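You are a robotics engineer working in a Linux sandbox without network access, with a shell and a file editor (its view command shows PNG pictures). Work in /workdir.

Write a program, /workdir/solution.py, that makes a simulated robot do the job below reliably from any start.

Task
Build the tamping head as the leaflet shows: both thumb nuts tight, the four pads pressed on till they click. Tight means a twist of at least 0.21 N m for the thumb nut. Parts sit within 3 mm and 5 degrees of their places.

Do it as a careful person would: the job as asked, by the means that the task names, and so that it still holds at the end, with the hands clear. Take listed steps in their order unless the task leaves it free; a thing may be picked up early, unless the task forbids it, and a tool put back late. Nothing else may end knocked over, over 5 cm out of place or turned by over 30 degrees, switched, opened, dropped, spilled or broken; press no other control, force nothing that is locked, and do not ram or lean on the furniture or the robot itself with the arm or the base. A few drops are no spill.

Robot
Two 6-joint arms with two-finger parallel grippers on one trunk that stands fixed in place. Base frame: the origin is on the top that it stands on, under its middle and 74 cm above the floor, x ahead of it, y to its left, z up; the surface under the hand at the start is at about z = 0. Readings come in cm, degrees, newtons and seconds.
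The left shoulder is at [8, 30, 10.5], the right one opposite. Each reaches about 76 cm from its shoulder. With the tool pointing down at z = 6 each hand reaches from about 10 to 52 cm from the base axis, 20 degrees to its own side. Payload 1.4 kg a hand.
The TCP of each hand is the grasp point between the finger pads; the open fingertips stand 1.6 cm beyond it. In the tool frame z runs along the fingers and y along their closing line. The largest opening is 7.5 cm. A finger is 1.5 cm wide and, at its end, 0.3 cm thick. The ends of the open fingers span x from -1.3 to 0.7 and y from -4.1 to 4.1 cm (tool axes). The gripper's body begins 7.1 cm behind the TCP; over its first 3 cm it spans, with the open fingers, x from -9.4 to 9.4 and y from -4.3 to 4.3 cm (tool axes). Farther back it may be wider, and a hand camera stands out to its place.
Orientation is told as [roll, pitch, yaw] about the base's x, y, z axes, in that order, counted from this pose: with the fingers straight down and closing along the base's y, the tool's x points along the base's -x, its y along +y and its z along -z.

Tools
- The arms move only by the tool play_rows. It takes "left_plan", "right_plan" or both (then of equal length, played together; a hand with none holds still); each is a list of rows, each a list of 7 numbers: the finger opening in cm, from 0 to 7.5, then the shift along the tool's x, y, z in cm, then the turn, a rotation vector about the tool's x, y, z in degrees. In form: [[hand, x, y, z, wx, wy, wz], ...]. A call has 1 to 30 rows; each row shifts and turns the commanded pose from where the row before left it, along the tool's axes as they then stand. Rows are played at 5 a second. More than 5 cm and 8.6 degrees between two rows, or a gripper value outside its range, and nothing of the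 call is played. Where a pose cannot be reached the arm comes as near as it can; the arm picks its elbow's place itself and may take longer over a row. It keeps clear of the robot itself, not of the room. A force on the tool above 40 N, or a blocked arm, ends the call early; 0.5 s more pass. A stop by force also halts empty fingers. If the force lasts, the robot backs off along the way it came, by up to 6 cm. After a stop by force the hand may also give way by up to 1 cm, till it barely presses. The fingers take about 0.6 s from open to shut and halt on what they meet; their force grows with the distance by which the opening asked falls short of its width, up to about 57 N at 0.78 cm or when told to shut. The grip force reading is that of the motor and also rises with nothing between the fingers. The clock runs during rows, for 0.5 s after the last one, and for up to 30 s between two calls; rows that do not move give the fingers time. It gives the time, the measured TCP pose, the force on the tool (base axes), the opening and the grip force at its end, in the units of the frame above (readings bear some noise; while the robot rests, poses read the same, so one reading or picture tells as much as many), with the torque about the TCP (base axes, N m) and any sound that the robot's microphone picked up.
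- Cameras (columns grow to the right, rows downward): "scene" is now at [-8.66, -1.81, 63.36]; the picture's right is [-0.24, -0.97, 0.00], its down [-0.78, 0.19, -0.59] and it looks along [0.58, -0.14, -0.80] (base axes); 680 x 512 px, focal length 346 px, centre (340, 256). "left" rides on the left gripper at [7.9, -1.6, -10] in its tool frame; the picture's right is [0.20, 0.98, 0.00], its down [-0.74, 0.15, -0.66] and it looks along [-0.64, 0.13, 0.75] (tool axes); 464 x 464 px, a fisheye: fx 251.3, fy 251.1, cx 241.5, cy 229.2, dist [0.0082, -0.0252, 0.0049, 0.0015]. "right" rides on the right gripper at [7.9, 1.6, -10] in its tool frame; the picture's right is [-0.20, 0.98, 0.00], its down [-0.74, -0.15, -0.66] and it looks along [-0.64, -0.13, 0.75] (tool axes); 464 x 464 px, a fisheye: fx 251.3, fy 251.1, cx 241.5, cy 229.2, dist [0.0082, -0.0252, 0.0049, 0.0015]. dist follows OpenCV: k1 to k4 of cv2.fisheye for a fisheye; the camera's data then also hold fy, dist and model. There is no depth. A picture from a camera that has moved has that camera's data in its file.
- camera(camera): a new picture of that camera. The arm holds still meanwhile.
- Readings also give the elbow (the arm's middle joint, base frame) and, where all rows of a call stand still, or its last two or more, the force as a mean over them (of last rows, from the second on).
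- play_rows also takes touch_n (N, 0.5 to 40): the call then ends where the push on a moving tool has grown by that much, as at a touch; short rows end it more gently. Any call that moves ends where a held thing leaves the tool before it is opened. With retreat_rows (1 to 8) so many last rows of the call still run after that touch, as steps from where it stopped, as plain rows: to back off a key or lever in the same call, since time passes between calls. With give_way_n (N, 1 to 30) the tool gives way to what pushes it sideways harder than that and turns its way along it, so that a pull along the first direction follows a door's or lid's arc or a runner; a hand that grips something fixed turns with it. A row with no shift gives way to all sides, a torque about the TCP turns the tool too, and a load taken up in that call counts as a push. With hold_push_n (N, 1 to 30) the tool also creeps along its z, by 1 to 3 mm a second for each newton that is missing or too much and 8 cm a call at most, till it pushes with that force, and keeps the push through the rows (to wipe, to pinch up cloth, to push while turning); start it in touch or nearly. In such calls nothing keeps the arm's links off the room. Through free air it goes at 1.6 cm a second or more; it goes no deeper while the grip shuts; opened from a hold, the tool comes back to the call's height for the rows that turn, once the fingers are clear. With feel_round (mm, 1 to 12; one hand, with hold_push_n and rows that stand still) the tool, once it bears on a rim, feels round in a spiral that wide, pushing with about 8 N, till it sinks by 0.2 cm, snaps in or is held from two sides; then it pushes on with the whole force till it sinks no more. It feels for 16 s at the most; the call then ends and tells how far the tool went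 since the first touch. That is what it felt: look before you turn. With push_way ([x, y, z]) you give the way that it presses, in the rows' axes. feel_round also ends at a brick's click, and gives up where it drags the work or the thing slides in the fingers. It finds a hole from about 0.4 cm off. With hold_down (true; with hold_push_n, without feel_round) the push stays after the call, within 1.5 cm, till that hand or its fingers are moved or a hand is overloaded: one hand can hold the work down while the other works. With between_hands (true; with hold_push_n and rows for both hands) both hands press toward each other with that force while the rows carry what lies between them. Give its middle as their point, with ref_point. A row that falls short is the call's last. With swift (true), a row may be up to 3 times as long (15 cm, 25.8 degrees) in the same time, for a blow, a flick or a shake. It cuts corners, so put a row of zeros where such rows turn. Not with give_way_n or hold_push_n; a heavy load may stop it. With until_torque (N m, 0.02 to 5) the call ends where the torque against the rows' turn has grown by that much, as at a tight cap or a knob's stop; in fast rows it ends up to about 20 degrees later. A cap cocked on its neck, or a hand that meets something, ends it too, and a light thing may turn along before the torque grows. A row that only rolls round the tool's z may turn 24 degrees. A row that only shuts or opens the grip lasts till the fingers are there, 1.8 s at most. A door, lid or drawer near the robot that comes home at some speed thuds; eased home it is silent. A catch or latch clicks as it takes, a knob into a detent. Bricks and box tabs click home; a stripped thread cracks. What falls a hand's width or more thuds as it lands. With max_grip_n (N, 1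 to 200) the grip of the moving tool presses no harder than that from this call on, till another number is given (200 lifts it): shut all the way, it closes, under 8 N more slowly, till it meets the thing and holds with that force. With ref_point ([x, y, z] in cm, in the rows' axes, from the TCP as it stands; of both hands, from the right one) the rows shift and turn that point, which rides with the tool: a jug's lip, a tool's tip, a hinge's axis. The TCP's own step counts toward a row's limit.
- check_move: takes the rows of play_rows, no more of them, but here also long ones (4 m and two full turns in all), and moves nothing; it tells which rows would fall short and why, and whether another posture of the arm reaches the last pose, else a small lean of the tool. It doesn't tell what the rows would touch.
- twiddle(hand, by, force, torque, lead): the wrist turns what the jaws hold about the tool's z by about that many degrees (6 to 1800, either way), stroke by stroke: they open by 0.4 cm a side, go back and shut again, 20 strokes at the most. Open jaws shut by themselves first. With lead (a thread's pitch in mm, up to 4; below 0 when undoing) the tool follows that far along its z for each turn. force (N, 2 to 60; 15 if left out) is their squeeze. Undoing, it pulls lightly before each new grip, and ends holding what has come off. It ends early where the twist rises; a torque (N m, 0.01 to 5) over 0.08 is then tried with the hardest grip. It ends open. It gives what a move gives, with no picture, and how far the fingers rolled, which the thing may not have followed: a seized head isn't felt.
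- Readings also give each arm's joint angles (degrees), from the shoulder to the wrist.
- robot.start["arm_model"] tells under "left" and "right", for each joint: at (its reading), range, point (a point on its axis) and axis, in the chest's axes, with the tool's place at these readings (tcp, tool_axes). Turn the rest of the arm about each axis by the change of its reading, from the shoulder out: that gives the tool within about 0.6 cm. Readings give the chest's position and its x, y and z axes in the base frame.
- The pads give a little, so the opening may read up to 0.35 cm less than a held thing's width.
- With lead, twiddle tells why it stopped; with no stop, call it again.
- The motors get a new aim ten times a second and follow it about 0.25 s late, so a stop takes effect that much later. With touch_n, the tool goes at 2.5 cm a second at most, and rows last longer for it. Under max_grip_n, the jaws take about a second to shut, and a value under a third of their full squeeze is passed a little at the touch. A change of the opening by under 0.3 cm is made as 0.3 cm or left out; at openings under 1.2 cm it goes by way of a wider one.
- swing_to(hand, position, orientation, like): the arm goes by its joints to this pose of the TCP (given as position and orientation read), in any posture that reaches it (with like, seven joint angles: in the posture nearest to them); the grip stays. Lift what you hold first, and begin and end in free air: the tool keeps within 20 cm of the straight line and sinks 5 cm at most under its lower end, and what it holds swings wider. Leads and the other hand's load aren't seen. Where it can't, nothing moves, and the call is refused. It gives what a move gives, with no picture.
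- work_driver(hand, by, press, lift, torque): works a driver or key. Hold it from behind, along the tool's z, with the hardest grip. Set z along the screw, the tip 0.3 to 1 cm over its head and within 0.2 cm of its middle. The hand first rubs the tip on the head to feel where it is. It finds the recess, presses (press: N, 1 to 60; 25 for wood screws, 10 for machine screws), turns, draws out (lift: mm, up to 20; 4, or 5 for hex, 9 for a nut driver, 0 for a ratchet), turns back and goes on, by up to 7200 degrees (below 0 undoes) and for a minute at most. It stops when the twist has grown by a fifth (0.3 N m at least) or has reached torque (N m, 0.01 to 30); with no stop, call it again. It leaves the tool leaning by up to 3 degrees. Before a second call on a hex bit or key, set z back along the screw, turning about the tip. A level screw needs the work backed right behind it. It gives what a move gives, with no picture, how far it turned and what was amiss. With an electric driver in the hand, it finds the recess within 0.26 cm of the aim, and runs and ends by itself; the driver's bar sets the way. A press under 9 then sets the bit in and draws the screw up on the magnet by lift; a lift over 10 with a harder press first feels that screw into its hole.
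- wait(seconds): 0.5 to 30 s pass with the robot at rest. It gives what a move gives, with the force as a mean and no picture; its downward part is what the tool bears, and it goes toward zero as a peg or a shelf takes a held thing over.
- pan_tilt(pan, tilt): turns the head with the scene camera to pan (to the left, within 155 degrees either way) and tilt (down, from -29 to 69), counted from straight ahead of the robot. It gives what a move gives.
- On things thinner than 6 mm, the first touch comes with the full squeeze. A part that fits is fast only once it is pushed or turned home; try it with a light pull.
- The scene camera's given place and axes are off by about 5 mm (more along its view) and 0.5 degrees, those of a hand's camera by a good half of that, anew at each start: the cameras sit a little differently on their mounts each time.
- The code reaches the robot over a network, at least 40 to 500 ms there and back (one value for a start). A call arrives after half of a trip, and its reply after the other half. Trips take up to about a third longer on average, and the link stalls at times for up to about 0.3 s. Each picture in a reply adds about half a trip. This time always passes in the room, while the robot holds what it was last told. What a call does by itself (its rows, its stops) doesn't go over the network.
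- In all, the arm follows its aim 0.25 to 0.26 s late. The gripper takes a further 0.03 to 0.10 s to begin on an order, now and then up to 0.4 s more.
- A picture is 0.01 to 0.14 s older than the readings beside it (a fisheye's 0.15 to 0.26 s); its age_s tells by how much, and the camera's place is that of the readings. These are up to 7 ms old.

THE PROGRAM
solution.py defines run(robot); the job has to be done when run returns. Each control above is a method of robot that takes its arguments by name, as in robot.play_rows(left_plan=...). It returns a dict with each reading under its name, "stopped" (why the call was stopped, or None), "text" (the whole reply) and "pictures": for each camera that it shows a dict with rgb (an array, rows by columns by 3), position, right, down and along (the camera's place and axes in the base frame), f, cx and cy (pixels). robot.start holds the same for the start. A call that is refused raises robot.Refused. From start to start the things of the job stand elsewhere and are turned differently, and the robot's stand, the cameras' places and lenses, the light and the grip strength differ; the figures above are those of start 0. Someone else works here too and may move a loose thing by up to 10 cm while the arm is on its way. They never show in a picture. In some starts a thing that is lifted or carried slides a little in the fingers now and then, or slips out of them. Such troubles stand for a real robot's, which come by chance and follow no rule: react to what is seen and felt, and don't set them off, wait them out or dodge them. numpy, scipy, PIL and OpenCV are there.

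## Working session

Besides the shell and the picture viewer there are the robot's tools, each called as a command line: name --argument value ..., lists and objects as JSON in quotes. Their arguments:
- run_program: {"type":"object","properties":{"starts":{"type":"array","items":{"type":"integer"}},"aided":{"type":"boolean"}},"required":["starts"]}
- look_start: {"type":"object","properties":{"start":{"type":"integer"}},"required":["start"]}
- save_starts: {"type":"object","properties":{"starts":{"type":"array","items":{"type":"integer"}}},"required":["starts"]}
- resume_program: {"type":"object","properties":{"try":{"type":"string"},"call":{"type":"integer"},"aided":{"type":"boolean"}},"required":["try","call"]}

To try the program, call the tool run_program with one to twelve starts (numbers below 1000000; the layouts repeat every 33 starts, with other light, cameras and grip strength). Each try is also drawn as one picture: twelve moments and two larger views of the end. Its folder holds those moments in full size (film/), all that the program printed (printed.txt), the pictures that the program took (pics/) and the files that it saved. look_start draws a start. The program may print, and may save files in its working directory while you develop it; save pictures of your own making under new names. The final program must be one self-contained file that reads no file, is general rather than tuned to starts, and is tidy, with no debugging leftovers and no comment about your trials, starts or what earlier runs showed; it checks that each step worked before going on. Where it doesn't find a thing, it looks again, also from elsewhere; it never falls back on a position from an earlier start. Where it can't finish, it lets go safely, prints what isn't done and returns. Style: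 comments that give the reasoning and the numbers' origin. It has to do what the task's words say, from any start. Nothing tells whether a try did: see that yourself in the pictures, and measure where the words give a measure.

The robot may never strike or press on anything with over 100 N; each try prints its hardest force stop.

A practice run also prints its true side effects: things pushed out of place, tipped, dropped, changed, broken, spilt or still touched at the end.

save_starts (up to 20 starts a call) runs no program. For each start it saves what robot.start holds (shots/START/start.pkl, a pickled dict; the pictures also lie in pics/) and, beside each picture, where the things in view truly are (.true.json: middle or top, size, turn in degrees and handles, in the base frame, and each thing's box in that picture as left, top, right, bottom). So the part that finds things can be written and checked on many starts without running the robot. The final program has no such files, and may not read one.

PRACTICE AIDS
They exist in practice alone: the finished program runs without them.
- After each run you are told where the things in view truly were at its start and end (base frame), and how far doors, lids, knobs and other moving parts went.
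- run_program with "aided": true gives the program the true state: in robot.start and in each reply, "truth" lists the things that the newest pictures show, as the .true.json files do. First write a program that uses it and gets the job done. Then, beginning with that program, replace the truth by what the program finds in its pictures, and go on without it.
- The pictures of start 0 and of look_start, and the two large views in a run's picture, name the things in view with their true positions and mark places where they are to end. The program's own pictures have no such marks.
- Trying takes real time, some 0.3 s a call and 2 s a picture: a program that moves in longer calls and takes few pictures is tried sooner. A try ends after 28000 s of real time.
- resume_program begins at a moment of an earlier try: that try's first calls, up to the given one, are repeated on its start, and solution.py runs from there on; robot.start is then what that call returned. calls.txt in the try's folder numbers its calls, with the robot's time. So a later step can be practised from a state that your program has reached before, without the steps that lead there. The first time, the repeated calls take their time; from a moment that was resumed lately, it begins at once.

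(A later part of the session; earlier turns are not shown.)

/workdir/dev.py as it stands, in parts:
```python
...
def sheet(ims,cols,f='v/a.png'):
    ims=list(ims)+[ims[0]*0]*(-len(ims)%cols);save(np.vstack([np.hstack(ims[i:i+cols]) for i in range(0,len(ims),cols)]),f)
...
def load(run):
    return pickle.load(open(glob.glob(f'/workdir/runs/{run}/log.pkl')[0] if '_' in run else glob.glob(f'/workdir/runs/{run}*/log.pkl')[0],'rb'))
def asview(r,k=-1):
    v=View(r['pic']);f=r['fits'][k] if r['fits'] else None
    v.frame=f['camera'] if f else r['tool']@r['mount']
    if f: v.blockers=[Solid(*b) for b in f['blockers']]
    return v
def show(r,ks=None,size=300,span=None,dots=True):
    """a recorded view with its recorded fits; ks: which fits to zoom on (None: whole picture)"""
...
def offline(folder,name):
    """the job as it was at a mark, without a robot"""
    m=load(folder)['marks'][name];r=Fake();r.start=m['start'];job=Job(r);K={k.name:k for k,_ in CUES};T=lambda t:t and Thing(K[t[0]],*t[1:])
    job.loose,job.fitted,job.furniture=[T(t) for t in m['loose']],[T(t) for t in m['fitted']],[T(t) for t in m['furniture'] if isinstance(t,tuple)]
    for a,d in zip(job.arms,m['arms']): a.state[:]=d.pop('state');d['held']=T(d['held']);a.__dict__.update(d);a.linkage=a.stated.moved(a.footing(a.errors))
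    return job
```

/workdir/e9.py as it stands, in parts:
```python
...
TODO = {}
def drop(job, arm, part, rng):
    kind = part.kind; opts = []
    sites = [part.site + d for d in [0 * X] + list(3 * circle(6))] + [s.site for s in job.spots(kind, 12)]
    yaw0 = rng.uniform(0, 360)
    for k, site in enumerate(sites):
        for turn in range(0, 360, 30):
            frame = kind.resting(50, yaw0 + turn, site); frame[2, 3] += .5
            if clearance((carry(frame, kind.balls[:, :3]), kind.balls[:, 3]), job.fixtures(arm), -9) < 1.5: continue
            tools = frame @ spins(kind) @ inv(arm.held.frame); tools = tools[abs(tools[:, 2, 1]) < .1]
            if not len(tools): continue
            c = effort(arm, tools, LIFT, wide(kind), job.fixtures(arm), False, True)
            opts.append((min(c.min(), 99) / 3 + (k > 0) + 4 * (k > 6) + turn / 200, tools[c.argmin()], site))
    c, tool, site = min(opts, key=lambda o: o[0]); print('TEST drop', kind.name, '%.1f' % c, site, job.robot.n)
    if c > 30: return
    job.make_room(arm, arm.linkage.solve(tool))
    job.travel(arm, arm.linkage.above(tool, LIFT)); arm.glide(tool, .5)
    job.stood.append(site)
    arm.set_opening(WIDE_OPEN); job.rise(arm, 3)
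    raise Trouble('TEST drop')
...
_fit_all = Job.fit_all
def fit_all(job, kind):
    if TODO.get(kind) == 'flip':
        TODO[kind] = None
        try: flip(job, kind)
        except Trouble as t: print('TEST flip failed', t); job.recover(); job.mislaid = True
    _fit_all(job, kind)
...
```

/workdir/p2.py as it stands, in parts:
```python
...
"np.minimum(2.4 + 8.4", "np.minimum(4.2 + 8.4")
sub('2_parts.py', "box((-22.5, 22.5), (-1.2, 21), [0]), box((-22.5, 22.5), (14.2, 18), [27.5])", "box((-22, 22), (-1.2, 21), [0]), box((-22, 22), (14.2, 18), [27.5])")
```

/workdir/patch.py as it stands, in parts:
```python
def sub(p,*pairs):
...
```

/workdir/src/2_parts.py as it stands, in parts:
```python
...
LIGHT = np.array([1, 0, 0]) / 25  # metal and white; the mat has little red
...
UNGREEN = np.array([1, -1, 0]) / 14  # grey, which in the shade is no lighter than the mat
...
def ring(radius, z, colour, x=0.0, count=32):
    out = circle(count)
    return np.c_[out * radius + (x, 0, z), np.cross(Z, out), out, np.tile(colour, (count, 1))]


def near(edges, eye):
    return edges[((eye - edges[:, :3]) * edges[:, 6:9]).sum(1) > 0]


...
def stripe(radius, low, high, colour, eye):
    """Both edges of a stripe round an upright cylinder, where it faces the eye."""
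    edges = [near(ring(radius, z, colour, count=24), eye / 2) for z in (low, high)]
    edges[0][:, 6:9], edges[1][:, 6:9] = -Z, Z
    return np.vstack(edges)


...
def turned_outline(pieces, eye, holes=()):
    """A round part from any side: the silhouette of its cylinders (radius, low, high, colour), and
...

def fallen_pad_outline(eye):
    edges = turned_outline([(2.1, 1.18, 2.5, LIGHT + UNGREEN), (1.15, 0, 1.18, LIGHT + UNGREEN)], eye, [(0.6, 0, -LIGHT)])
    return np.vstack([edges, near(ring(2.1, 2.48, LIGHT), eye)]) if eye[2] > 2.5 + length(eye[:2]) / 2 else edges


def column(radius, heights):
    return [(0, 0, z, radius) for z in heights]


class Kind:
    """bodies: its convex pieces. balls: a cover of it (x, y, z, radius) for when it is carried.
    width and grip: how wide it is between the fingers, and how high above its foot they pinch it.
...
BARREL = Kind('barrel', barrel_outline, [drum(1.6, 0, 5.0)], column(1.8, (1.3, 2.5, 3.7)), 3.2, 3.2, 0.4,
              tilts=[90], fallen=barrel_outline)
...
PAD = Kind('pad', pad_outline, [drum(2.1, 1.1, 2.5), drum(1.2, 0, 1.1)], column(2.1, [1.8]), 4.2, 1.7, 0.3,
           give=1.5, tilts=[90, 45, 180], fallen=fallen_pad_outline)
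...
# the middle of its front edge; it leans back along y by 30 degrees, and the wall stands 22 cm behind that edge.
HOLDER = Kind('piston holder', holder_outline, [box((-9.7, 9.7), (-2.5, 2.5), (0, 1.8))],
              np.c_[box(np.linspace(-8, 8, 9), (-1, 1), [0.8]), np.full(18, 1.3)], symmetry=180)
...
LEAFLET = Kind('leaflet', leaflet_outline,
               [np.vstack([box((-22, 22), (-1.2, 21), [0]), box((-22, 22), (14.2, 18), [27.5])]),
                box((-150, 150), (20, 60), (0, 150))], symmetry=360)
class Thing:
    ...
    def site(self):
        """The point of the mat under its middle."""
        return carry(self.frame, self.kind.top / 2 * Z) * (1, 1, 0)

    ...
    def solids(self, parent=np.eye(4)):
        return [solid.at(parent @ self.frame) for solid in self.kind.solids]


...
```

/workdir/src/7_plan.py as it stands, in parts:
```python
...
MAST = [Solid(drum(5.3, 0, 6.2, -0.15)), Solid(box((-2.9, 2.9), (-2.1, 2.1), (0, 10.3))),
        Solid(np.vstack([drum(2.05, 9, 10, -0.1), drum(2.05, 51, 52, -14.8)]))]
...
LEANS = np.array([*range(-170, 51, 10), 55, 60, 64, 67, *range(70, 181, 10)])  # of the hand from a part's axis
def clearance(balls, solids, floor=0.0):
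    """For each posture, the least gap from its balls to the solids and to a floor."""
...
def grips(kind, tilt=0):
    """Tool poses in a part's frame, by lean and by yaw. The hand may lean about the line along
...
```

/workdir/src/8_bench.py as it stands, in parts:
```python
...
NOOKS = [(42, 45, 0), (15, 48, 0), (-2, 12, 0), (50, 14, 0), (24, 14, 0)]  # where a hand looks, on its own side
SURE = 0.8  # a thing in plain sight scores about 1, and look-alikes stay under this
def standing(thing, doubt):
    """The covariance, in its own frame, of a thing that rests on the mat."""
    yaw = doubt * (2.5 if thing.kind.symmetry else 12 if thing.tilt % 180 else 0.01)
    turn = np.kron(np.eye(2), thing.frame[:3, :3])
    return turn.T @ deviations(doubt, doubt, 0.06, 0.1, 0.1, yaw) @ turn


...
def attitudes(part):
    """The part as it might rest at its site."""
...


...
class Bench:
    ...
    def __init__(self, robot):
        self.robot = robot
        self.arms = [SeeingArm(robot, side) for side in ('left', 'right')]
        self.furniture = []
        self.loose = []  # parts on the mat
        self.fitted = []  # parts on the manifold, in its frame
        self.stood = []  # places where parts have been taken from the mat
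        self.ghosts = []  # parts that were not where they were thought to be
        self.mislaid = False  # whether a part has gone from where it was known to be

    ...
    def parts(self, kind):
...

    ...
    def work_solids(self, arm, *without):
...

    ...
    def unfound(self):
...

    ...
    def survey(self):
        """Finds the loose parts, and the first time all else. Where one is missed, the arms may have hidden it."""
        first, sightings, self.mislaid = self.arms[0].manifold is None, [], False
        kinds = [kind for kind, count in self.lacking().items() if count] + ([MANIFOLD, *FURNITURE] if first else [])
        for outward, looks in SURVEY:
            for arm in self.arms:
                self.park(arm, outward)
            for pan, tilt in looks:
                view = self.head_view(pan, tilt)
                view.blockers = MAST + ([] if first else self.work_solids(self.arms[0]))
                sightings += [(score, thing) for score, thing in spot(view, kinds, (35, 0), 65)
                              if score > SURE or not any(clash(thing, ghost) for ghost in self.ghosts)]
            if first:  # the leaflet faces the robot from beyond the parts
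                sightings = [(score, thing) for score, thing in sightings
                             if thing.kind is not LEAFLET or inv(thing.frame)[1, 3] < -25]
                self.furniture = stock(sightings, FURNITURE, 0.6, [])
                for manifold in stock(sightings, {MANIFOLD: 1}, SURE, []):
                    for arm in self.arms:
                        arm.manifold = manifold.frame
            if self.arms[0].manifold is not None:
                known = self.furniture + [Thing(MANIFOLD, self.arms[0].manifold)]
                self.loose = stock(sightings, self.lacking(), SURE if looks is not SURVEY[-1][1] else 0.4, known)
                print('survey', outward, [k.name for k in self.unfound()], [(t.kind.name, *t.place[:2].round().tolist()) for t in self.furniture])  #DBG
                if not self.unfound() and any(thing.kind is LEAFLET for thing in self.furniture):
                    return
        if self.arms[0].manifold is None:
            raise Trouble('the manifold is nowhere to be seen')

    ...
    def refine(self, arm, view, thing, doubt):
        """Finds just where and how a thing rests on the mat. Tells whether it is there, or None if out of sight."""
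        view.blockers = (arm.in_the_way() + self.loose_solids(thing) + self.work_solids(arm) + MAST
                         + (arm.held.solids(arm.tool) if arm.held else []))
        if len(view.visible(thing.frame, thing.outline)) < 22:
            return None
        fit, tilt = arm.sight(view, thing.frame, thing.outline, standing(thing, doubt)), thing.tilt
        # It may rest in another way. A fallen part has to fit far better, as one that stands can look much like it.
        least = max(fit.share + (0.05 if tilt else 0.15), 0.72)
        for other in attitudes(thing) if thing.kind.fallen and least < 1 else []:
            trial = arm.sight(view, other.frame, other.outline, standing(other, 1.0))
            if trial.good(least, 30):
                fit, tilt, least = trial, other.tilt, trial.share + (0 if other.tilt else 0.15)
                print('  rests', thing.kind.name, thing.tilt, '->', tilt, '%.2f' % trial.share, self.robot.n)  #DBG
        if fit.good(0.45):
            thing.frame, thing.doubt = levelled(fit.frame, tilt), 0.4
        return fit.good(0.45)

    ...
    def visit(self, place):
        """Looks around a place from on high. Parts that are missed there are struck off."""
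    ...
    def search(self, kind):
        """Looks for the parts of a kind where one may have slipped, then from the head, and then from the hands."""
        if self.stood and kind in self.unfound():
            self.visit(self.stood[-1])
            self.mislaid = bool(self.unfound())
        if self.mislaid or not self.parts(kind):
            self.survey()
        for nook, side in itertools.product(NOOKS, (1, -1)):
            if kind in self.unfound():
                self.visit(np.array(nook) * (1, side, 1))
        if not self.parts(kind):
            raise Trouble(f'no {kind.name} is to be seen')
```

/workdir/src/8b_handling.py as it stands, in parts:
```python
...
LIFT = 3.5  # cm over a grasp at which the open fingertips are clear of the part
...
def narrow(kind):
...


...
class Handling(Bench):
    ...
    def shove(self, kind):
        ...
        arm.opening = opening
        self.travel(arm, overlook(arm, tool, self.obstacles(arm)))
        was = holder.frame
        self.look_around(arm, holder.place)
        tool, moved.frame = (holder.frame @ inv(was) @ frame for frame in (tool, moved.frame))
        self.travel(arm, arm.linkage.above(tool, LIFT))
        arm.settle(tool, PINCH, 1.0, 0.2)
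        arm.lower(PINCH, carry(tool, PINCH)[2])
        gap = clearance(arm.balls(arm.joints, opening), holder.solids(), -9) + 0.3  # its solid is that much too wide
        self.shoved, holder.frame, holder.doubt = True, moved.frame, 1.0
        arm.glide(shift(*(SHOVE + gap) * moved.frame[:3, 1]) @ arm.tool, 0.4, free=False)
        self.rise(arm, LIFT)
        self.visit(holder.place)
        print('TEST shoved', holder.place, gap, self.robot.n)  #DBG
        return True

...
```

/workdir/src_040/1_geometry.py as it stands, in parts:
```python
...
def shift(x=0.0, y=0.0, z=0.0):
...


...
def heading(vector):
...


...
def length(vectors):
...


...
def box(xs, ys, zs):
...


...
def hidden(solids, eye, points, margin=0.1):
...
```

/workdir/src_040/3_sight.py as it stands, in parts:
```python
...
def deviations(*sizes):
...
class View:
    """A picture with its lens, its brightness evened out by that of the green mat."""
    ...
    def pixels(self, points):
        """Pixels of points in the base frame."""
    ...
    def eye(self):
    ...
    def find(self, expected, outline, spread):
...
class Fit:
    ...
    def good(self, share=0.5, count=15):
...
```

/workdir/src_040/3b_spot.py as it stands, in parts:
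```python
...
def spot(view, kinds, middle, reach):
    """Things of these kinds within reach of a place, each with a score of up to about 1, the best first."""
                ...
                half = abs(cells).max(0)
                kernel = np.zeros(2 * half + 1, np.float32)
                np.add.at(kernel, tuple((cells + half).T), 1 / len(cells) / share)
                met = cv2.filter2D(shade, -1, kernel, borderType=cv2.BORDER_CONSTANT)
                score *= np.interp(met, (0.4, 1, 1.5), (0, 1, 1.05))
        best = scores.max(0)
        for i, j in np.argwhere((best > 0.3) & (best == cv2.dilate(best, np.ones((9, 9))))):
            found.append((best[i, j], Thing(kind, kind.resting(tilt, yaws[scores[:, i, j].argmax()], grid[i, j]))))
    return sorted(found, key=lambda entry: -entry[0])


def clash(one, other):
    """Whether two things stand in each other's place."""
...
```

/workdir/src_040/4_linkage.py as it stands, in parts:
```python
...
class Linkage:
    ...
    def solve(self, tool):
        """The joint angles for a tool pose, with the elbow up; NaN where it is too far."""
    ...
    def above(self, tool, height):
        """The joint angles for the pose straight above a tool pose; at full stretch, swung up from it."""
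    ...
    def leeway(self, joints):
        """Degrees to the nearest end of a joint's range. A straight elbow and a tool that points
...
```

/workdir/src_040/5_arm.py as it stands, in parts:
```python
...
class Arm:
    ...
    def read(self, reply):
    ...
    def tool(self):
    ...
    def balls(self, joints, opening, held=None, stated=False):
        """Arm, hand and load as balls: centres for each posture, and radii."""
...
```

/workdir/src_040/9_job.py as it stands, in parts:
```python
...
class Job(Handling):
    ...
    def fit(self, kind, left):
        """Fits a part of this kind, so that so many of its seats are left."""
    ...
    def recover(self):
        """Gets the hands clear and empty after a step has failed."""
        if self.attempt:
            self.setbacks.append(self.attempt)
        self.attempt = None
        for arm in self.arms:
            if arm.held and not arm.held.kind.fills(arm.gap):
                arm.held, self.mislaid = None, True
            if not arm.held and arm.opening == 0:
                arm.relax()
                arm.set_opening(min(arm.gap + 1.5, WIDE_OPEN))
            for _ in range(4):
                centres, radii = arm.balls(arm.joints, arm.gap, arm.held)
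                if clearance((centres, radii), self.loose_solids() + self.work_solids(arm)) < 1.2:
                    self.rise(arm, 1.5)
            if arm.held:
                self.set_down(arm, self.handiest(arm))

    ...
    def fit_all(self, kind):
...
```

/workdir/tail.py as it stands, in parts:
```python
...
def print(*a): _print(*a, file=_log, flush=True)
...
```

```bash
cd /workdir && cat > t.py <<'EOF'
from dev import *
job=offline('040_start15','trouble197');arm=job.arms[0];part=job.parts(BARREL)[1];kind=BARREL
H=[t for t in job.furniture if t.kind is HOLDER][0]
print([(t.kind.name[:5],t.site[:2].round(1).tolist()) for t in job.loose if length(t.site-part.site)<35])
for dy in 0,-3.5:
  H.frame=H.frame@shift(y=dy)
  tools=part.frame@grips(kind,part.tilt);out=[]
  for i,j in np.argwhere((abs(tools[...,2,1])<.1)&(tools[...,2,2]<-.2)):
    t=tools[i,j];q=arm.linkage.solve(t);lw=arm.linkage.leeway(q-arm.errors[:6])
    if lw<-3: continue
    q=np.array([q,arm.linkage.above(t,LIFT)]);b=arm.balls(q,narrow(kind));fl=np.where(b[1]<1.5,-1.2,-.3)
    g=sorted((round(float(clearance(b,t.solids(),-9).min()),1),t.kind.name[:9]) for t in job.loose+job.furniture if t is not part)[:3]
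    out.append((int(LEANS[i]),round(heading(t[:3,2])),round(float(lw)),round(float(clearance(b,[],fl)[0]),1),g))
  for o in sorted(out,key=lambda o:-min(o[2]/5,o[3],o[4][0][0]))[:6]: print(o)
  print()
EOF
python t.py; grep -n "74\.[0-9]* *1[456]" runs/040_start15/log.txt | head -3; sed -n '/^plan barrel 9/,/^MARK/p' runs/040_start15/log.txt | cut -c1-140 | head
```

```text
[('pisto', [49.7, 22.3]), ('pisto', [57.2, 19.3]), ('barre', [79.6, 30.2]), ('barre', [74.8, 14.5]), ('pad', [47.2, -0.3])]
(67, -20, 39, 0.3, [(0.1, 'leaflet'), (0.3, 'piston ho'), (0.3, 'piston ro')])
(60, -20, 15, 2.0, [(-0.0, 'leaflet'), (0.1, 'piston ho'), (0.6, 'piston ro')])
(64, -20, 28, 1.0, [(-0.1, 'leaflet'), (0.1, 'piston ho'), (0.8, 'piston ro')])
(67, -10, 40, 0.3, [(-0.4, 'leaflet'), (1.7, 'piston ro'), (2.4, 'piston ho')])
(70, -20, 40, -0.5, [(-0.2, 'leaflet'), (0.4, 'piston ho'), (1.1, 'piston ro')])
(60, -10, 17, 2.0, [(-0.6, 'leaflet'), (1.9, 'piston ro'), (2.2, 'piston ho')])

(67, -20, 39, 0.3, [(0.1, 'leaflet'), (0.3, 'piston ho'), (0.3, 'piston ro')])
(60, -20, 15, 2.0, [(-0.0, 'leaflet'), (0.1, 'piston ho'), (0.6, 'piston ro')])
(64, -20, 28, 1.0, [(-0.1, 'leaflet'), (0.1, 'piston ho'), (0.8, 'piston ro')])
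(67, -10, 40, 0.3, [(-0.4, 'leaflet'), (1.7, 'piston ro'), (1.9, 'piston ho')])
(70, -20, 40, -0.5, [(-0.2, 'leaflet'), (-0.1, 'piston ho'), (1.1, 'piston ro')])
(60, -10, 17, 2.0, [(-0.6, 'leaflet'), (1.9, 'piston ro'), (2.2, 'piston ho')])

64:plan barrel 9.2 left [74.67 16.  ] 0 60 (array([18.,  0.]), 0)
plan barrel 9.2 left [74.67 16.  ] 0 60 (array([18.,  0.]), 0)
  picked [-0.06  0.04 -0.08  0.42 -0.16 -0.16] 3.03 215
  held [ 0.01  0.01  0.05 -0.01  0.22 -0.  ] 0.98 54
  held [ 0.03 -0.    0.   -0.11 -0.39  0.  ] 0.96 53
  down [ 0.01 -0.31  0.38  0.2  -0.14 -0.48] -0.01821494099896004
  down [ 0.56 -0.42  0.26 -0.04 -1.51 -0.63] 0.1733245429485708
plan barrel 0.3 left [17.92 -0.69] 0 10 -9.0
  picked [ 0.05  0.01  0.02  0.58  0.16 -0.22] 3.09 240
  held [-0.    0.    0.06  0.12  0.13  0.  ] 1.00 37
  held [ 0.   -0.01 -0.01 -0.01  0.06  0.  ] 1.00 37
```

```bash
cd /workdir && cat > p1.py <<'EOF'
from patch import sub
sub('2_parts.py',
"[box((-9.7, 9.7), (-2.5, 2.5), (0, 1.8))],","[box((-9.5, 9.5), (-2.3, 2.3), (0, 1.7))],",
"box((-22, 22), (-1.2, 21), [0]), box((-22, 22), (14.2, 18), [27.5])","box((-21.4, 21.4), (-0.8, 21), [0]), box((-21.4, 21.4), (14.5, 18), [27.5])")
sub('8b_handling.py',"holder.solids(), -9) + 0.3  # its solid is that much too wide","holder.solids(), -9)")
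EOF
python p1.py; cat > t.py <<'EOF'
from dev import *
ims=[]
def row(run,lo,hi,kind):
    L=load(run);V=[v for v in L['views'] if lo<v['n']<=hi]
    for v in V:
        F=[(k,f) for k,f in enumerate(v['fits']) if kind in f['name']]
        if not F: continue
        P=F[0][1]['frame'][:3,3];F=[(k,f) for k,f in F if length(f['expected'][:3,3]-P)<4]
        k,f=max(F,key=lambda e:e[1]['share']);tl=lambda f:round(np.degrees(np.arccos(np.clip(f['frame'][2,2],-1,1))))
        best={}
        for _,g in F: best[round(tl(g)/45)*45]=max(best.get(round(tl(g)/45)*45,0),round(float(g['share']),2))
        print(v['n'],'first',tl(F[0][1]),'%.2f'%F[0][1]['share'],best)
        ims.append(show(v,[k],150,70,False));ims.append(show(v,[k],150,70))
row('040_start8',1020,1135,'pad');row('040_start4',1020,1090,'pad')
sheet(ims[:50],10)
L=load('040_start8');print([ (n,[ (t['centre'],t.get('tilt'),t.get('size')) for t in T if 'pad' in t['name'] and t['centre'][2]<3 and abs(t['centre'][0]-26.7)<3]) for n,T in L['truth'].items() if 1025<n<1032 ][:1])
EOF
python t.py 2>&1 | cut -c1-200
```

```text
1024 first 0 0.91 {0: 0.91}
1028 first 0 0.45 {0: 0.45, 90: 0.49, 45: 0.8, 180: 0.48}
1031 first 0 0.79 {0: 0.79, 90: 0.56, 45: 0.56, 180: 0.26}
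1034 first 0 0.79 {0: 0.79, 90: 0.44, 45: 0.42, 180: 0.31}
1039 first 0 0.75 {0: 0.77, 90: 0.28, 45: 0.33, 180: 0.27}
1047 first 0 0.49 {0: 0.49}
1051 first 1 0.86 {0: 0.86}
1053 first 1 0.89 {0: 0.89}
1065 first 0 0.93 {0: 0.93}
1068 first 45 0.54 {45: 0.54, 0: 0.46, 90: 0.35, 180: 0.27}
1071 first 45 0.27 {45: 0.31, 0: 0.18, 90: 0.41, 180: 0.32}
1074 first 45 0.54 {45: 0.54, 0: 0.39, 90: 0.32, 180: 0.31}
1076 first 45 0.51 {45: 0.53, 0: 0.33, 90: 0.35, 180: 0.29}
1081 first 45 0.83 {45: 0.84, 0: 0.88, 90: 0.59, 180: 0.55}
1086 first 0 0.84 {0: 0.84, 90: 0.56, 45: 0.86, 180: 0.43}
1091 first 0 0.40 {0: 0.4, 90: 0.43, 45: 0.94, 180: 0.47}
1095 first 45 0.87 {45: 0.87, 0: 0.87, 90: 0.54, 180: 0.46}
1097 first 45 0.89 {45: 0.89, 0: 0.97, 90: 0.59, 180: 0.41}
1102 first 0 0.30 {0: 0.37, 90: 0.38, 45: 0.69, 180: 0.3}
1131 first 0 0.00 {0: 0, 90: 0.03, 45: 0.18, 180: 0}
1027 first 0 0.86 {0: 0.86}
1029 first 0 0.49 {0: 0.49, 90: 0.57, 45: 0.53, 180: 0.85}
1033 first 0 0.96 {0: 0.96}
1036 first 0 0.96 {0: 0.96}
1038 first 0 0.96 {0: 0.96}
1042 first 0 0.31 {0: 0.34}
1046 first 0 0.80 {0: 0.8}
1048 first 1 0.80 {0: 0.8}
1058 first 0 0.98 {0: 0.98}
1062 first 180 0.79 {180: 0.81, 0: 0.39, 90: 0.39, 45: 0.44}
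1065 first 180 0.82 {180: 0.82, 0: 0.27, 90: 0.31, 45: 0.33}
1068 first 180 0.41 {180: 0.41, 0: 0.27, 90: 0.26, 45: 0.27}
1071 first 180 0.82 {180: 0.88, 0: 0.47, 90: 0.39, 45: 0.54}
1074 first 180 0.76 {180: 0.95, 0: 1.0, 90: 0.55, 45: 0.65}
1076 first 0 0.55 {0: 0.55, 90: 0.52, 45: 0.52, 180: 0.88}
1078 first 180 0.80 {180: 0.8, 0: 0.5, 90: 0.43, 45: 0.52}
1081 first 180 0.73 {180: 0.73, 0: 0.24, 90: 0.29, 45: 0.38}
1083 first 180 0.88 {180: 0.88, 0: 0.19, 90: 0.37, 45: 0.35}
1088 first 180 0.59 {180: 0.59}
[(1028, [([26.7, 0.9, 1.7], 43, [4.2, 4.2, 2.5])])]
```

View /workdir/v/a.png

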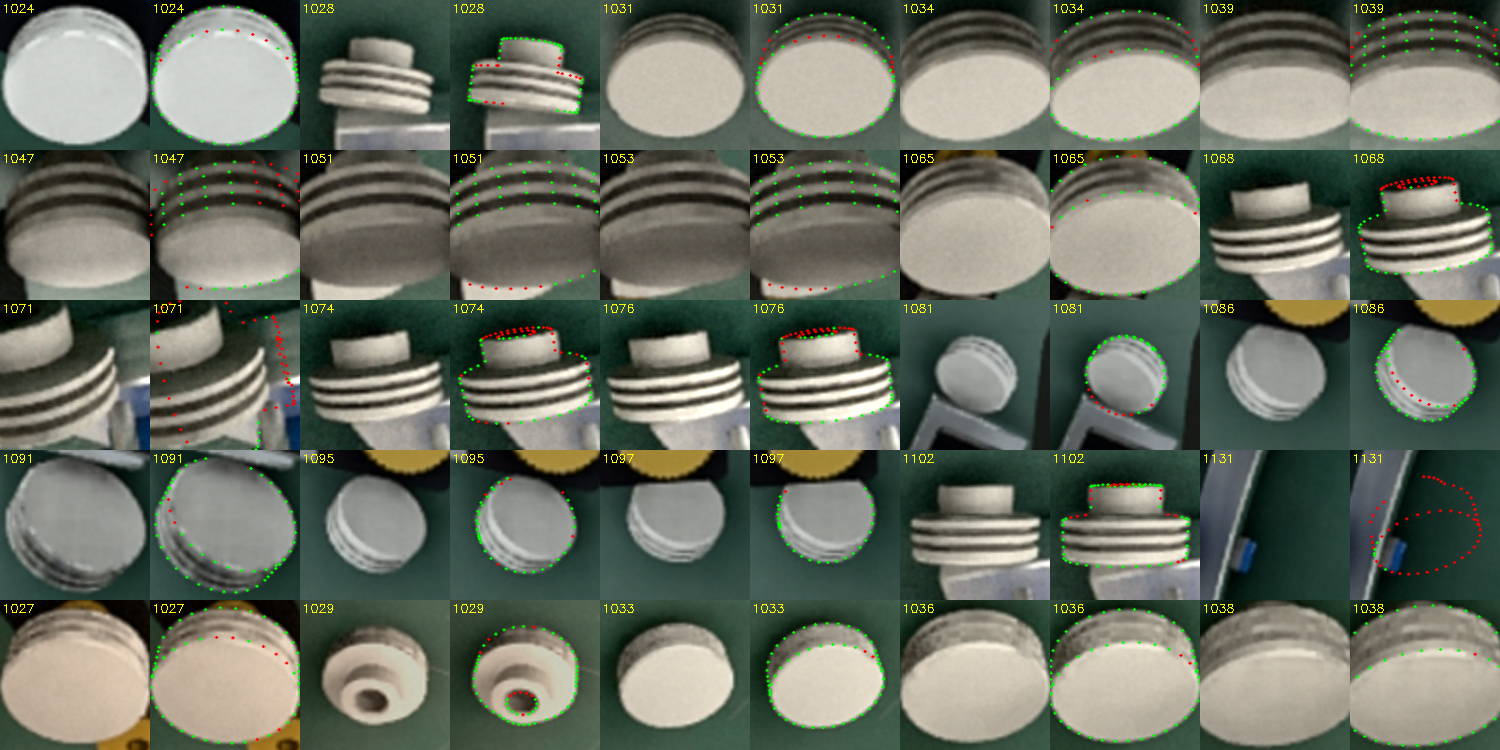

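```bash
cd /workdir && awk '/TROUBLE a pad is not where it was 1102/{f=1} f' runs/040_start8/log.txt | grep -E "^plan|^survey|rests|moved" | cut -c1-100 | head -12; cat > t.py <<'EOF'
from dev import *
L=load('040_start8');job=offline('040_start8','trouble1102');ims=[]
for n,p in L['scenes']:
    if 1102<n<1131:
        v=View(p);v.blockers=MAST+job.work_solids(job.arms[0]);print(n,[(round(float(s),2),t.site[:2].tolist()) for s,t in spot(v,[PAD],(35,0),65)][:4])
        c=v.pixels(np.array([26.7,.9,1.7]));ims.append(np.clip(cv2.warpAffine(v.image,np.array([[2,0,125-2*c[0]],[0,2,125-2*c[1]]]),(250,250),flags=cv2.INTER_CUBIC),0,255).astype(np.uint8))
for r in L['views']:
    if 1102<r['n']<1131:
        v=View(r['pic']);v.frame=r['tool']@r['mount'];print('hand',r['n'],[(round(float(s),2),t.site[:2].tolist()) for s,t in spot(v,[PAD],(26,0),20)][:4],[(f['name'][:8],round(float(f['share']),2)) for f in r['fits']][:3])
sheet(ims[:6],6)
EOF
python t.py | cut -c1-220
```

```text
survey None ['pad'] [('leaflet', 48.0, -10.0), ('piston holder', 62.0, 25.0), ('carton', 27.0, -47.0
survey -20 ['pad'] [('leaflet', 48.0, -10.0), ('piston holder', 62.0, 25.0), ('carton', 27.0, -47.0)
survey 40 [] [('leaflet', 48.0, -10.0), ('piston holder', 62.0, 25.0), ('carton', 27.0, -47.0)]
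plan pad 3.3 left [43.5  8. ] 0 -10 9.0
survey None ['pad'] [('leaflet', 48.0, -10.0), ('piston holder', 62.0, 25.0), ('carton', 27.0, -47.0
survey -20 ['pad'] [('leaflet', 48.0, -10.0), ('piston holder', 62.0, 25.0), ('carton', 27.0, -47.0)
survey 40 [] [('leaflet', 48.0, -10.0), ('piston holder', 62.0, 25.0), ('carton', 27.0, -47.0)]
plan pad 6.9 left [52.5 18.5] 0 40 9.0
survey None ['pad'] [('leaflet', 48.0, -10.0), ('piston holder', 62.0, 25.0), ('carton', 27.0, -47.0
survey -20 ['pad'] [('leaflet', 48.0, -10.0), ('piston holder', 62.0, 25.0), ('carton', 27.0, -47.0)
survey 40 [] [('leaflet', 48.0, -10.0), ('piston holder', 62.0, 25.0), ('carton', 27.0, -47.0)]
plan pad 4.9 left [47.5 13.5] 0 -10 9.0
1109 [(0.58, [26.5, 0.5]), (0.55, [36.0, -25.5]), (0.4, [84.5, 44.0]), (0.39, [89.5, 38.5])]
1111 [(0.59, [35.5, -25.0]), (0.41, [60.0, 5.0]), (0.38, [26.5, 1.0]), (0.31, [51.5, 21.5])]
1113 [(0.7, [27.0, 0.5]), (0.54, [47.0, 14.0]), (0.52, [52.0, 18.5]), (0.51, [36.0, -25.5])]
1117 [(0.55, [36.0, -24.5]), (0.39, [26.5, 1.5]), (0.3, [42.5, 12.0])]
1119 [(0.61, [27.5, 0.5]), (0.6, [43.5, 8.0]), (0.55, [48.0, 13.0]), (0.51, [53.0, 18.0])]
1125 [(0.66, [26.0, 1.0]), (0.63, [35.5, -25.0]), (0.45, [60.0, 5.5]), (0.42, [85.5, 43.0])]
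1127 [(0.74, [26.5, 0.5]), (0.54, [36.0, -25.5]), (0.49, [60.0, 4.5]), (0.41, [40.5, 8.0])]
hand 1104 [(0.56, [27.0, 1.0])] []
```

```bash
cd /workdir && grep -B4 "TROUBLE the left arm was stopped" runs/040_start8/log.txt runs/040_start13/log.txt | cut -c20-420; grep -B8 -A12 "TROUBLE the manifold is not where" runs/040_start4/log.txt | cut -c1-150; grep -B5 "a thumb nut has slipped out" runs/040_start8/log.txt | grep -E "plan|picked|held" | cut -c1-120;  grep -B5 "TROUBLE.*has slipped out" runs/040_start24/log.txt | grep -E "plan|picked|held" | cut -c1-120
```

```text
.txt-  down [ 0.02  0.23  0.18 -0.35  0.49 -0.57] 0.846013585950281
.txt-plan thumb nut 9.6 left [21.92 35.75] 90 50 (array([44., 36.]), 0)
.txt-  picked [ 0.02 -0.06  0.09  1.14  0.05  0.76] 2.78 575
.txt-  held [ 0.09  0.01 -0.    0.05  0.61 -0.01] 0.76 42
.txt:TROUBLE the left arm was stopped on its way 581 ^^^^^^^^^^^^^^^^^^^^^^^^^^^^^^^^^^^^^^^^

g.txt-Trying again, as a barrel is not between the fingers.
g.txt-plan barrel 6.7 left [40.33 38.15] 90 -50 (array([16., 40.]), 0)
g.txt-  picked [-0.11 -0.01 -0.02 -0.14 -0.31  0.02] 3.04 221
g.txt-  held [ 0.77 -0.05 -0.01  0.19 -7.32 -0.01] 0.71 36
g.txt:TROUBLE the left arm was stopped on its way 228 ^^^^^^^^^^^^^^^^^^^^^^^^^^^^^^^^^^^^^^^^
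MARK trouble446 call 446
Trying again, as TEST drop.
plan thumb nut 4.5 left [38.69  2.79] 0 10 -13.8
  picked [ 0.1   0.03  0.04  0.16  0.02 -0.1 ] 2.81 462
  held [ 0.02 -0.04 -0.   -0.03  0.01  0.04] 1.00 38
  held [ 0.    0.   -0.01 -0.02  0.08 -0.  ] 1.00 37
  work None 0.46 207
find manifold [-0.04 -0.26 -0.22  0.81  0.68 -0.15] 0.8760330578512396
TROUBLE the manifold is not where it was 470 nter(arm, self.bring(arm, seat), misses)
MARK trouble470 call 470
Trying again, as the manifold is not where it was.
  held [ 0.04  0.   -0.04 -0.04  0.24 -0.  ] 1.00 37
  down [-0.14 -0.05  0.42 -0.03  0.25 -0.19] -0.06065338676326337
  down [-0.05 -0.04  0.25  0.05  0.14 -0.1 ] 0.6041808543394104
calibrated left True 5 [ 0.17  0.76 -0.43 -3.19 -0.77  5.  ] [37.56 15.26  0.    0.    0.   40.91]
calibrated right True 7 [-0.1  -0.21 -0.21  1.93 -0.66 -0.72] [37.72 15.09 -0.    0.    0.   42.24]
plan thumb nut 5.0 right [30.85 -8.41] 0 10 -13.8
  picked [-0.1   0.09 -0.07 -0.01 -0.24  0.  ] 2.83 524
  held [-0.   -0.03 -0.07  0.   -0.02  0.01] 1.00 37
  held [-0.02 -0.    0.01  0.   -0.01 -0.  ] 1.00 38
  work [-0.04  0.09  0.02  0.    0.02  0.23] 0.70 160
plan thumb nut 4.6 right [25.67 -9.5 ] 0 10 -13.8
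  picked [-0.05  0.04  0.01 -0.29 -0.56  0.05] 2.83 473
  held [ 0.01  0.    0.04 -0.02 -0.02  0.  ] 1.00 39
plan thumb nut 4.7 right [16.31 -7.73] 0 10 -13.8
  picked [ 0.01  0.06 -0.07 -0.12 -0.11 -0.36] 2.8 497
  held [ 0.01  0.02  0.02 -0.02  0.01  0.  ] 1.00 38
plan barrel 5.2 left [75.83 16.17] 0 60 (array([ 26., -18.]), 0)
  picked [ 0.11 -0.09  0.27 -0.15 -0.11 -0.04] 3.0 141
  held [ 0.11 -0.04  0.07 -0.14 -0.32  0.01] 0.95 52
plan piston rod 7.2 left [71. 35.] 0 50 (array([40.,  0.]), 0)
  picked [-0.12 -0.08 -0.   -0.02 -0.25 -0.22] 1.1 340
  held [ 0.15 -0.03 -0.15  0.08 -1.73  0.04] 0.64 34
```

```bash
cd /workdir && cat > t.py <<'EOF'
from dev import *
import collections
for run,lo,hi in ('040_start8',575,581),('040_start13',221,228):
    L=load(run)
    for n,k,kw,r in L['calls']:
        if lo<=n<=hi and k!='camera': print(n,k,len(kw.get('left_plan',[])),r['left_position'],r['left_finger_gap'],r['stopped'],r['left_joint angles'],[l[:150] for l in r['text'].split('\n') if 'reach' in l])
L=load('040_start4');V=[v for v in L['views'] if 463<v['n']<=470]
print([(v['n'],[(f['name'][:6],round(float(f['share']),2)) for f in v['fits']]) for v in V])
L2=load('040_start13');W=[v for v in L2['views'] if 221<=v['n']<=224]
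sheet([show(V[-1],[1],400),show(V[-1],[2],400),show(W[0],[0],400)],3)
sh=[]
for f in glob.glob('runs/039_start*')+glob.glob('runs/040_start*'):
    sh+=[float(l.split()[-2]) for l in open(f+'/log.txt') if l.startswith('  work')]
print(len(sh),np.percentile(sh,[0,.5,1,2,5,25,50]))
EOF
python t.py | cut -c1-330
```

```text
575 play_rows 6 [22.64, 34.48, 2.4] 2.78 None [19.3, 16.0, 0.0, 130.3, 63.5, 117.4, -32.6] []
577 play_rows 8 [22.58, 34.53, 5.92] 2.78 None [19.3, 10.7, 0.0, 127.0, 72.2, 117.4, -32.7] []
578 play_rows 28 [40.3, 35.52, 12.5] 2.78 None [-8.5, -15.8, 0.0, 129.1, 18.2, 92.1, 3.3] []
580 play_rows 10 [42.69, 35.84, 7.87] 0.0 stopped in row 5 (left hand): the held thing left the tool; the commanded pose is now the measured one [-8.6, -8.5, 0.0, 136.3, 0.8, 91.9, 3.3] []
581 swing_to 0 [42.77, 35.81, 7.94] 0.0 None [-8.5, -8.5, 0.0, 136.3, 0.6, 92.0, 3.3] []
221 play_rows 6 [38.92, 37.44, 1.77] 3.04 None [-11.7, -2.2, 0.0, 138.5, 5.2, 92.7, 2.3] []
223 play_rows 8 [38.95, 37.4, 5.27] 3.04 None [-11.6, -6.4, 0.0, 133.3, 14.6, 92.8, 2.4] []
224 play_rows 30 [21.89, 51.86, 16.44] 3.04 None [-71.4, -14.4, 0.0, 113.2, 58.0, 68.6, 30.1] []
225 play_rows 26 [16.34, 41.3, 14.35] 3.04 None [-97.7, -23.2, 0.0, 131.2, 83.2, 56.3, 43.2] []
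227 play_rows 14 [16.19, 39.78, 8.29] 3.04 None [-98.2, -6.0, 0.0, 140.6, 75.2, 57.2, 42.1] ["left hand out of reach, approached as far as the arm can: row 10 (row 10: the arm would meet the robot's body; short by 0.7 cm and 2.0 degrees)"]
228 swing_to 0 [16.18, 39.81, 8.28] 3.04 None [-98.3, -6.1, 0.0, 140.6, 75.2, 57.2, 42.1] []
[(466, [('nut_ou', 1.0), ('outlin', 0.48), ('outlin', 0.46)])]
632 [0.   0.48 0.54 0.57 0.62 0.73 0.8 ]
```

View /workdir/v/a.png

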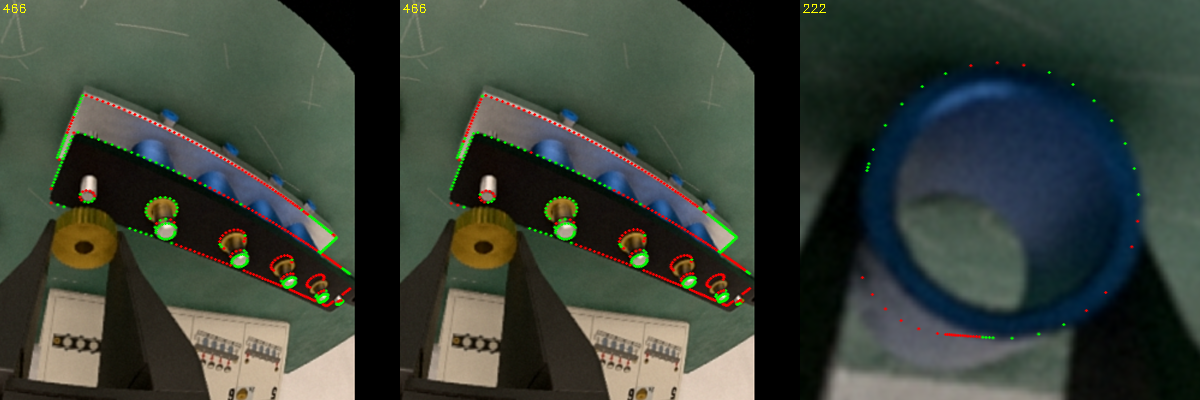

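```bash
cd /workdir && cat > p1.py <<'EOF'
from patch import sub
sub('2_parts.py',
('def fallen_pad_outline','def column('),
'''def fallen_pad_outline(eye):
    pieces = [(2.1, 1.18, 2.5, LIGHT + UNGREEN), (1.15, 0, 1.18, LIGHT + UNGREEN)]
    edges, slope = [turned_outline(pieces, eye, [(0.6, 0, -LIGHT)])], (eye[2] - 1.8) / length(eye)
    if slope > 0.5:
        edges.append(near(ring(2.1, 2.48, LIGHT), eye))
    elif slope > -0.5 and length(eye) < 24:
        edges += [stripe(2.1, z, z + 0.27, -1.5 * LIGHT, eye) for z in (1.42, 1.92)]
    return np.vstack(edges)


''')
sub('3b_spot.py',
"""    return sorted(found, key=lambda entry: -entry[0])""",
"""    # A fitted part looks like one on the mat behind it.
    found = [(score, thing) for score, thing in found
             if thing.kind.symmetry or not hidden(view.blockers, view.eye, [thing.site + thing.kind.top * Z], 0)]
    return sorted(found, key=lambda entry: -entry[0])""")
sub('8_bench.py',
"""                sightings += [(score, thing) for score, thing in spot(view, kinds, (35, 0), 65)
                              if score > SURE or not any(clash(thing, ghost) for ghost in self.ghosts)]
""","""                sightings += [(score - 0.1 * sum(clash(thing, ghost) for ghost in self.ghosts), thing)
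                              for score, thing in spot(view, kinds, (35, 0), 65)]
""",
"(0.05 if tilt else 0.15), 0.72)","(0.05 if tilt else 0.15), 0.72 if fit.good(0.45) else 0.62)",
"""        self.ghosts = []""","""        self.slipped = []  # places over which parts have left a hand, not yet looked at
        self.ghosts = []""",
("        if self.stood and kind in self.unfound():","        if self.mislaid or not self.parts(kind):"),
"""        while self.slipped:
            self.visit(self.slipped.pop())
            self.mislaid = bool(self.unfound())
""",
"where one may have slipped,","where one has slipped,",
"""        for nook, side in itertools.product(NOOKS, (1, -1)):
            if kind in self.unfound():
                self.visit(np.array(nook) * (1, side, 1))
""","""        nooks = [np.array(nook) * (1, side, 1) for nook in NOOKS for side in (1, -1)]
        for place in [ghost.site for ghost in self.ghosts[-1:]] + nooks:
            if kind in self.unfound():
                self.visit(place)
""")
sub('9_job.py',
"""                arm.held, self.mislaid = None, True
""","""                arm.held, self.mislaid = None, True
                self.slipped.append(arm.tool[:3, 3] * (1, 1, 0))
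""")
EOF
python p1.py; sed -i 's/    job.stood.append(site)\n//' e9.py; python - <<'EOF'
s=open('/workdir/e9.py').read().replace("    job.stood.append(site)\n","").replace("def fit_all(job, kind):\n","def fit_all(job, kind):\n    if any(p.site[0] > 77 for p in job.parts(BARREL)): TODO.clear()\n")
open('/workdir/e9.py','w').write(s)
EOF
cat > t.py <<'EOF'
from dev import *
L=load('040_start8');job=offline('040_start8','trouble1102');job.robot.n=0
for n,p in L['scenes']:
    if 1102<n<1131:
        v=View(p);v.blockers=MAST+job.work_solids(job.arms[0]);print(n,[(round(float(s),2),t.site[:2].tolist()) for s,t in spot(v,[PAD],(35,0),65)][:4])
for run,ns in ('040_start8',(1028,1068,1074,1081,1086,1091,1095,1097,1102)),('040_start4',(1029,1062,1068,1074,1076)):
  L=load(run)
  for r in L['views']:
    if r['n'] in ns:
        k=[i for i,f in enumerate(r['fits']) if 'pad' in f['name']][0];v=asview(r,k);f=r['fits'][k]
        site=Thing(PAD,max([g for g in r['fits'] if 'pad' in g['name'] and length(g['expected'][:3,3]-f['expected'][:3,3])<4],key=lambda g:g['share'])['frame'])
        best={}
        for o in attitudes(site):
            g=v.find(o.frame,o.outline,standing(o,1.0)+deviations(.2,.2,.2,.2,.2,.2));best[o.tilt]=max(best.get(o.tilt,0),round(float(g.share),2))
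        print(r['n'],best)
EOF
python t.py | cut -c1-200
```

```text
1109 [(0.58, [26.5, 0.5]), (0.55, [36.0, -25.5]), (0.4, [84.5, 44.0]), (0.39, [89.5, 38.5])]
1111 [(0.59, [35.5, -25.0]), (0.41, [60.0, 5.0]), (0.38, [26.5, 1.0])]
1113 [(0.7, [27.0, 0.5]), (0.51, [36.0, -25.5]), (0.4, [82.0, 46.5]), (0.4, [78.0, 50.5])]
1117 [(0.55, [36.0, -24.5]), (0.39, [26.5, 1.5])]
1119 [(0.61, [27.5, 0.5]), (0.6, [43.5, 8.0]), (0.4, [74.5, 54.5]), (0.4, [81.5, 47.5])]
1125 [(0.66, [26.0, 1.0]), (0.63, [35.5, -25.0]), (0.45, [60.0, 5.5]), (0.42, [85.5, 43.0])]
1127 [(0.74, [26.5, 0.5]), (0.54, [36.0, -25.5]), (0.49, [60.0, 4.5]), (0.4, [91.0, 37.0])]
1028 {0: 0.45, 90: 0.49, 45: 0.75, 180: 0.47}
1068 {0: 0.47, 90: 0.3, 45: 0.65, 180: 0.32}
1074 {0: 0.44, 90: 0.34, 45: 0.61, 180: 0.27}
1081 {0: 0.81, 90: 0.59, 45: 0.82, 180: 0.55}
1086 {0: 0.86, 90: 0.57, 45: 0.86, 180: 0.47}
1091 {0: 0.55, 90: 0.28, 45: 0.94, 180: 0.35}
1095 {0: 0.88, 90: 0.54, 45: 0.87, 180: 0.45}
1097 {0: 0.97, 90: 0.6, 45: 0.89, 180: 0.4}
1102 {0: 0.37, 90: 0.41, 45: 0.59, 180: 0.31}
1029 {0: 0.82, 90: 0.59, 45: 0.53, 180: 0.85}
1062 {0: 0.79, 90: 0.5, 45: 0.51, 180: 0.75}
1068 {0: 0.24, 90: 0.27, 45: 0.27, 180: 0.46}
1074 {0: 1.0, 90: 0.34, 45: 0.72, 180: 1.0}
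1076 {0: 0.82, 90: 0.47, 45: 0.54, 180: 0.88}
```

```bash
cd /workdir && cat > p1.py <<'EOF'
from patch import sub
sub('2_parts.py',
('def fallen_pad_outline','def column('),
'''def fallen_pad_outline(eye):
    pieces = [(2.1, 1.18, 2.5, LIGHT + UNGREEN), (1.15, 0, 1.18, LIGHT + UNGREEN)]
    edges = turned_outline(pieces, eye, [(0.6, 0, -LIGHT)])
    return np.vstack([edges, near(ring(2.1, 2.48, LIGHT), eye)]) if eye[2] > 2.5 + length(eye[:2]) / 2 else edges


''')
EOF
python p1.py; python dry.py 12 | cut -c1-200; ./build.sh e9.py && cp -r src src_041
```

```text
12 FAIL no piston rod is to be seen plans 7 max 2 strokes [] rows 7188 29s ['Trying again, as no piston rod is to be seen.']
```

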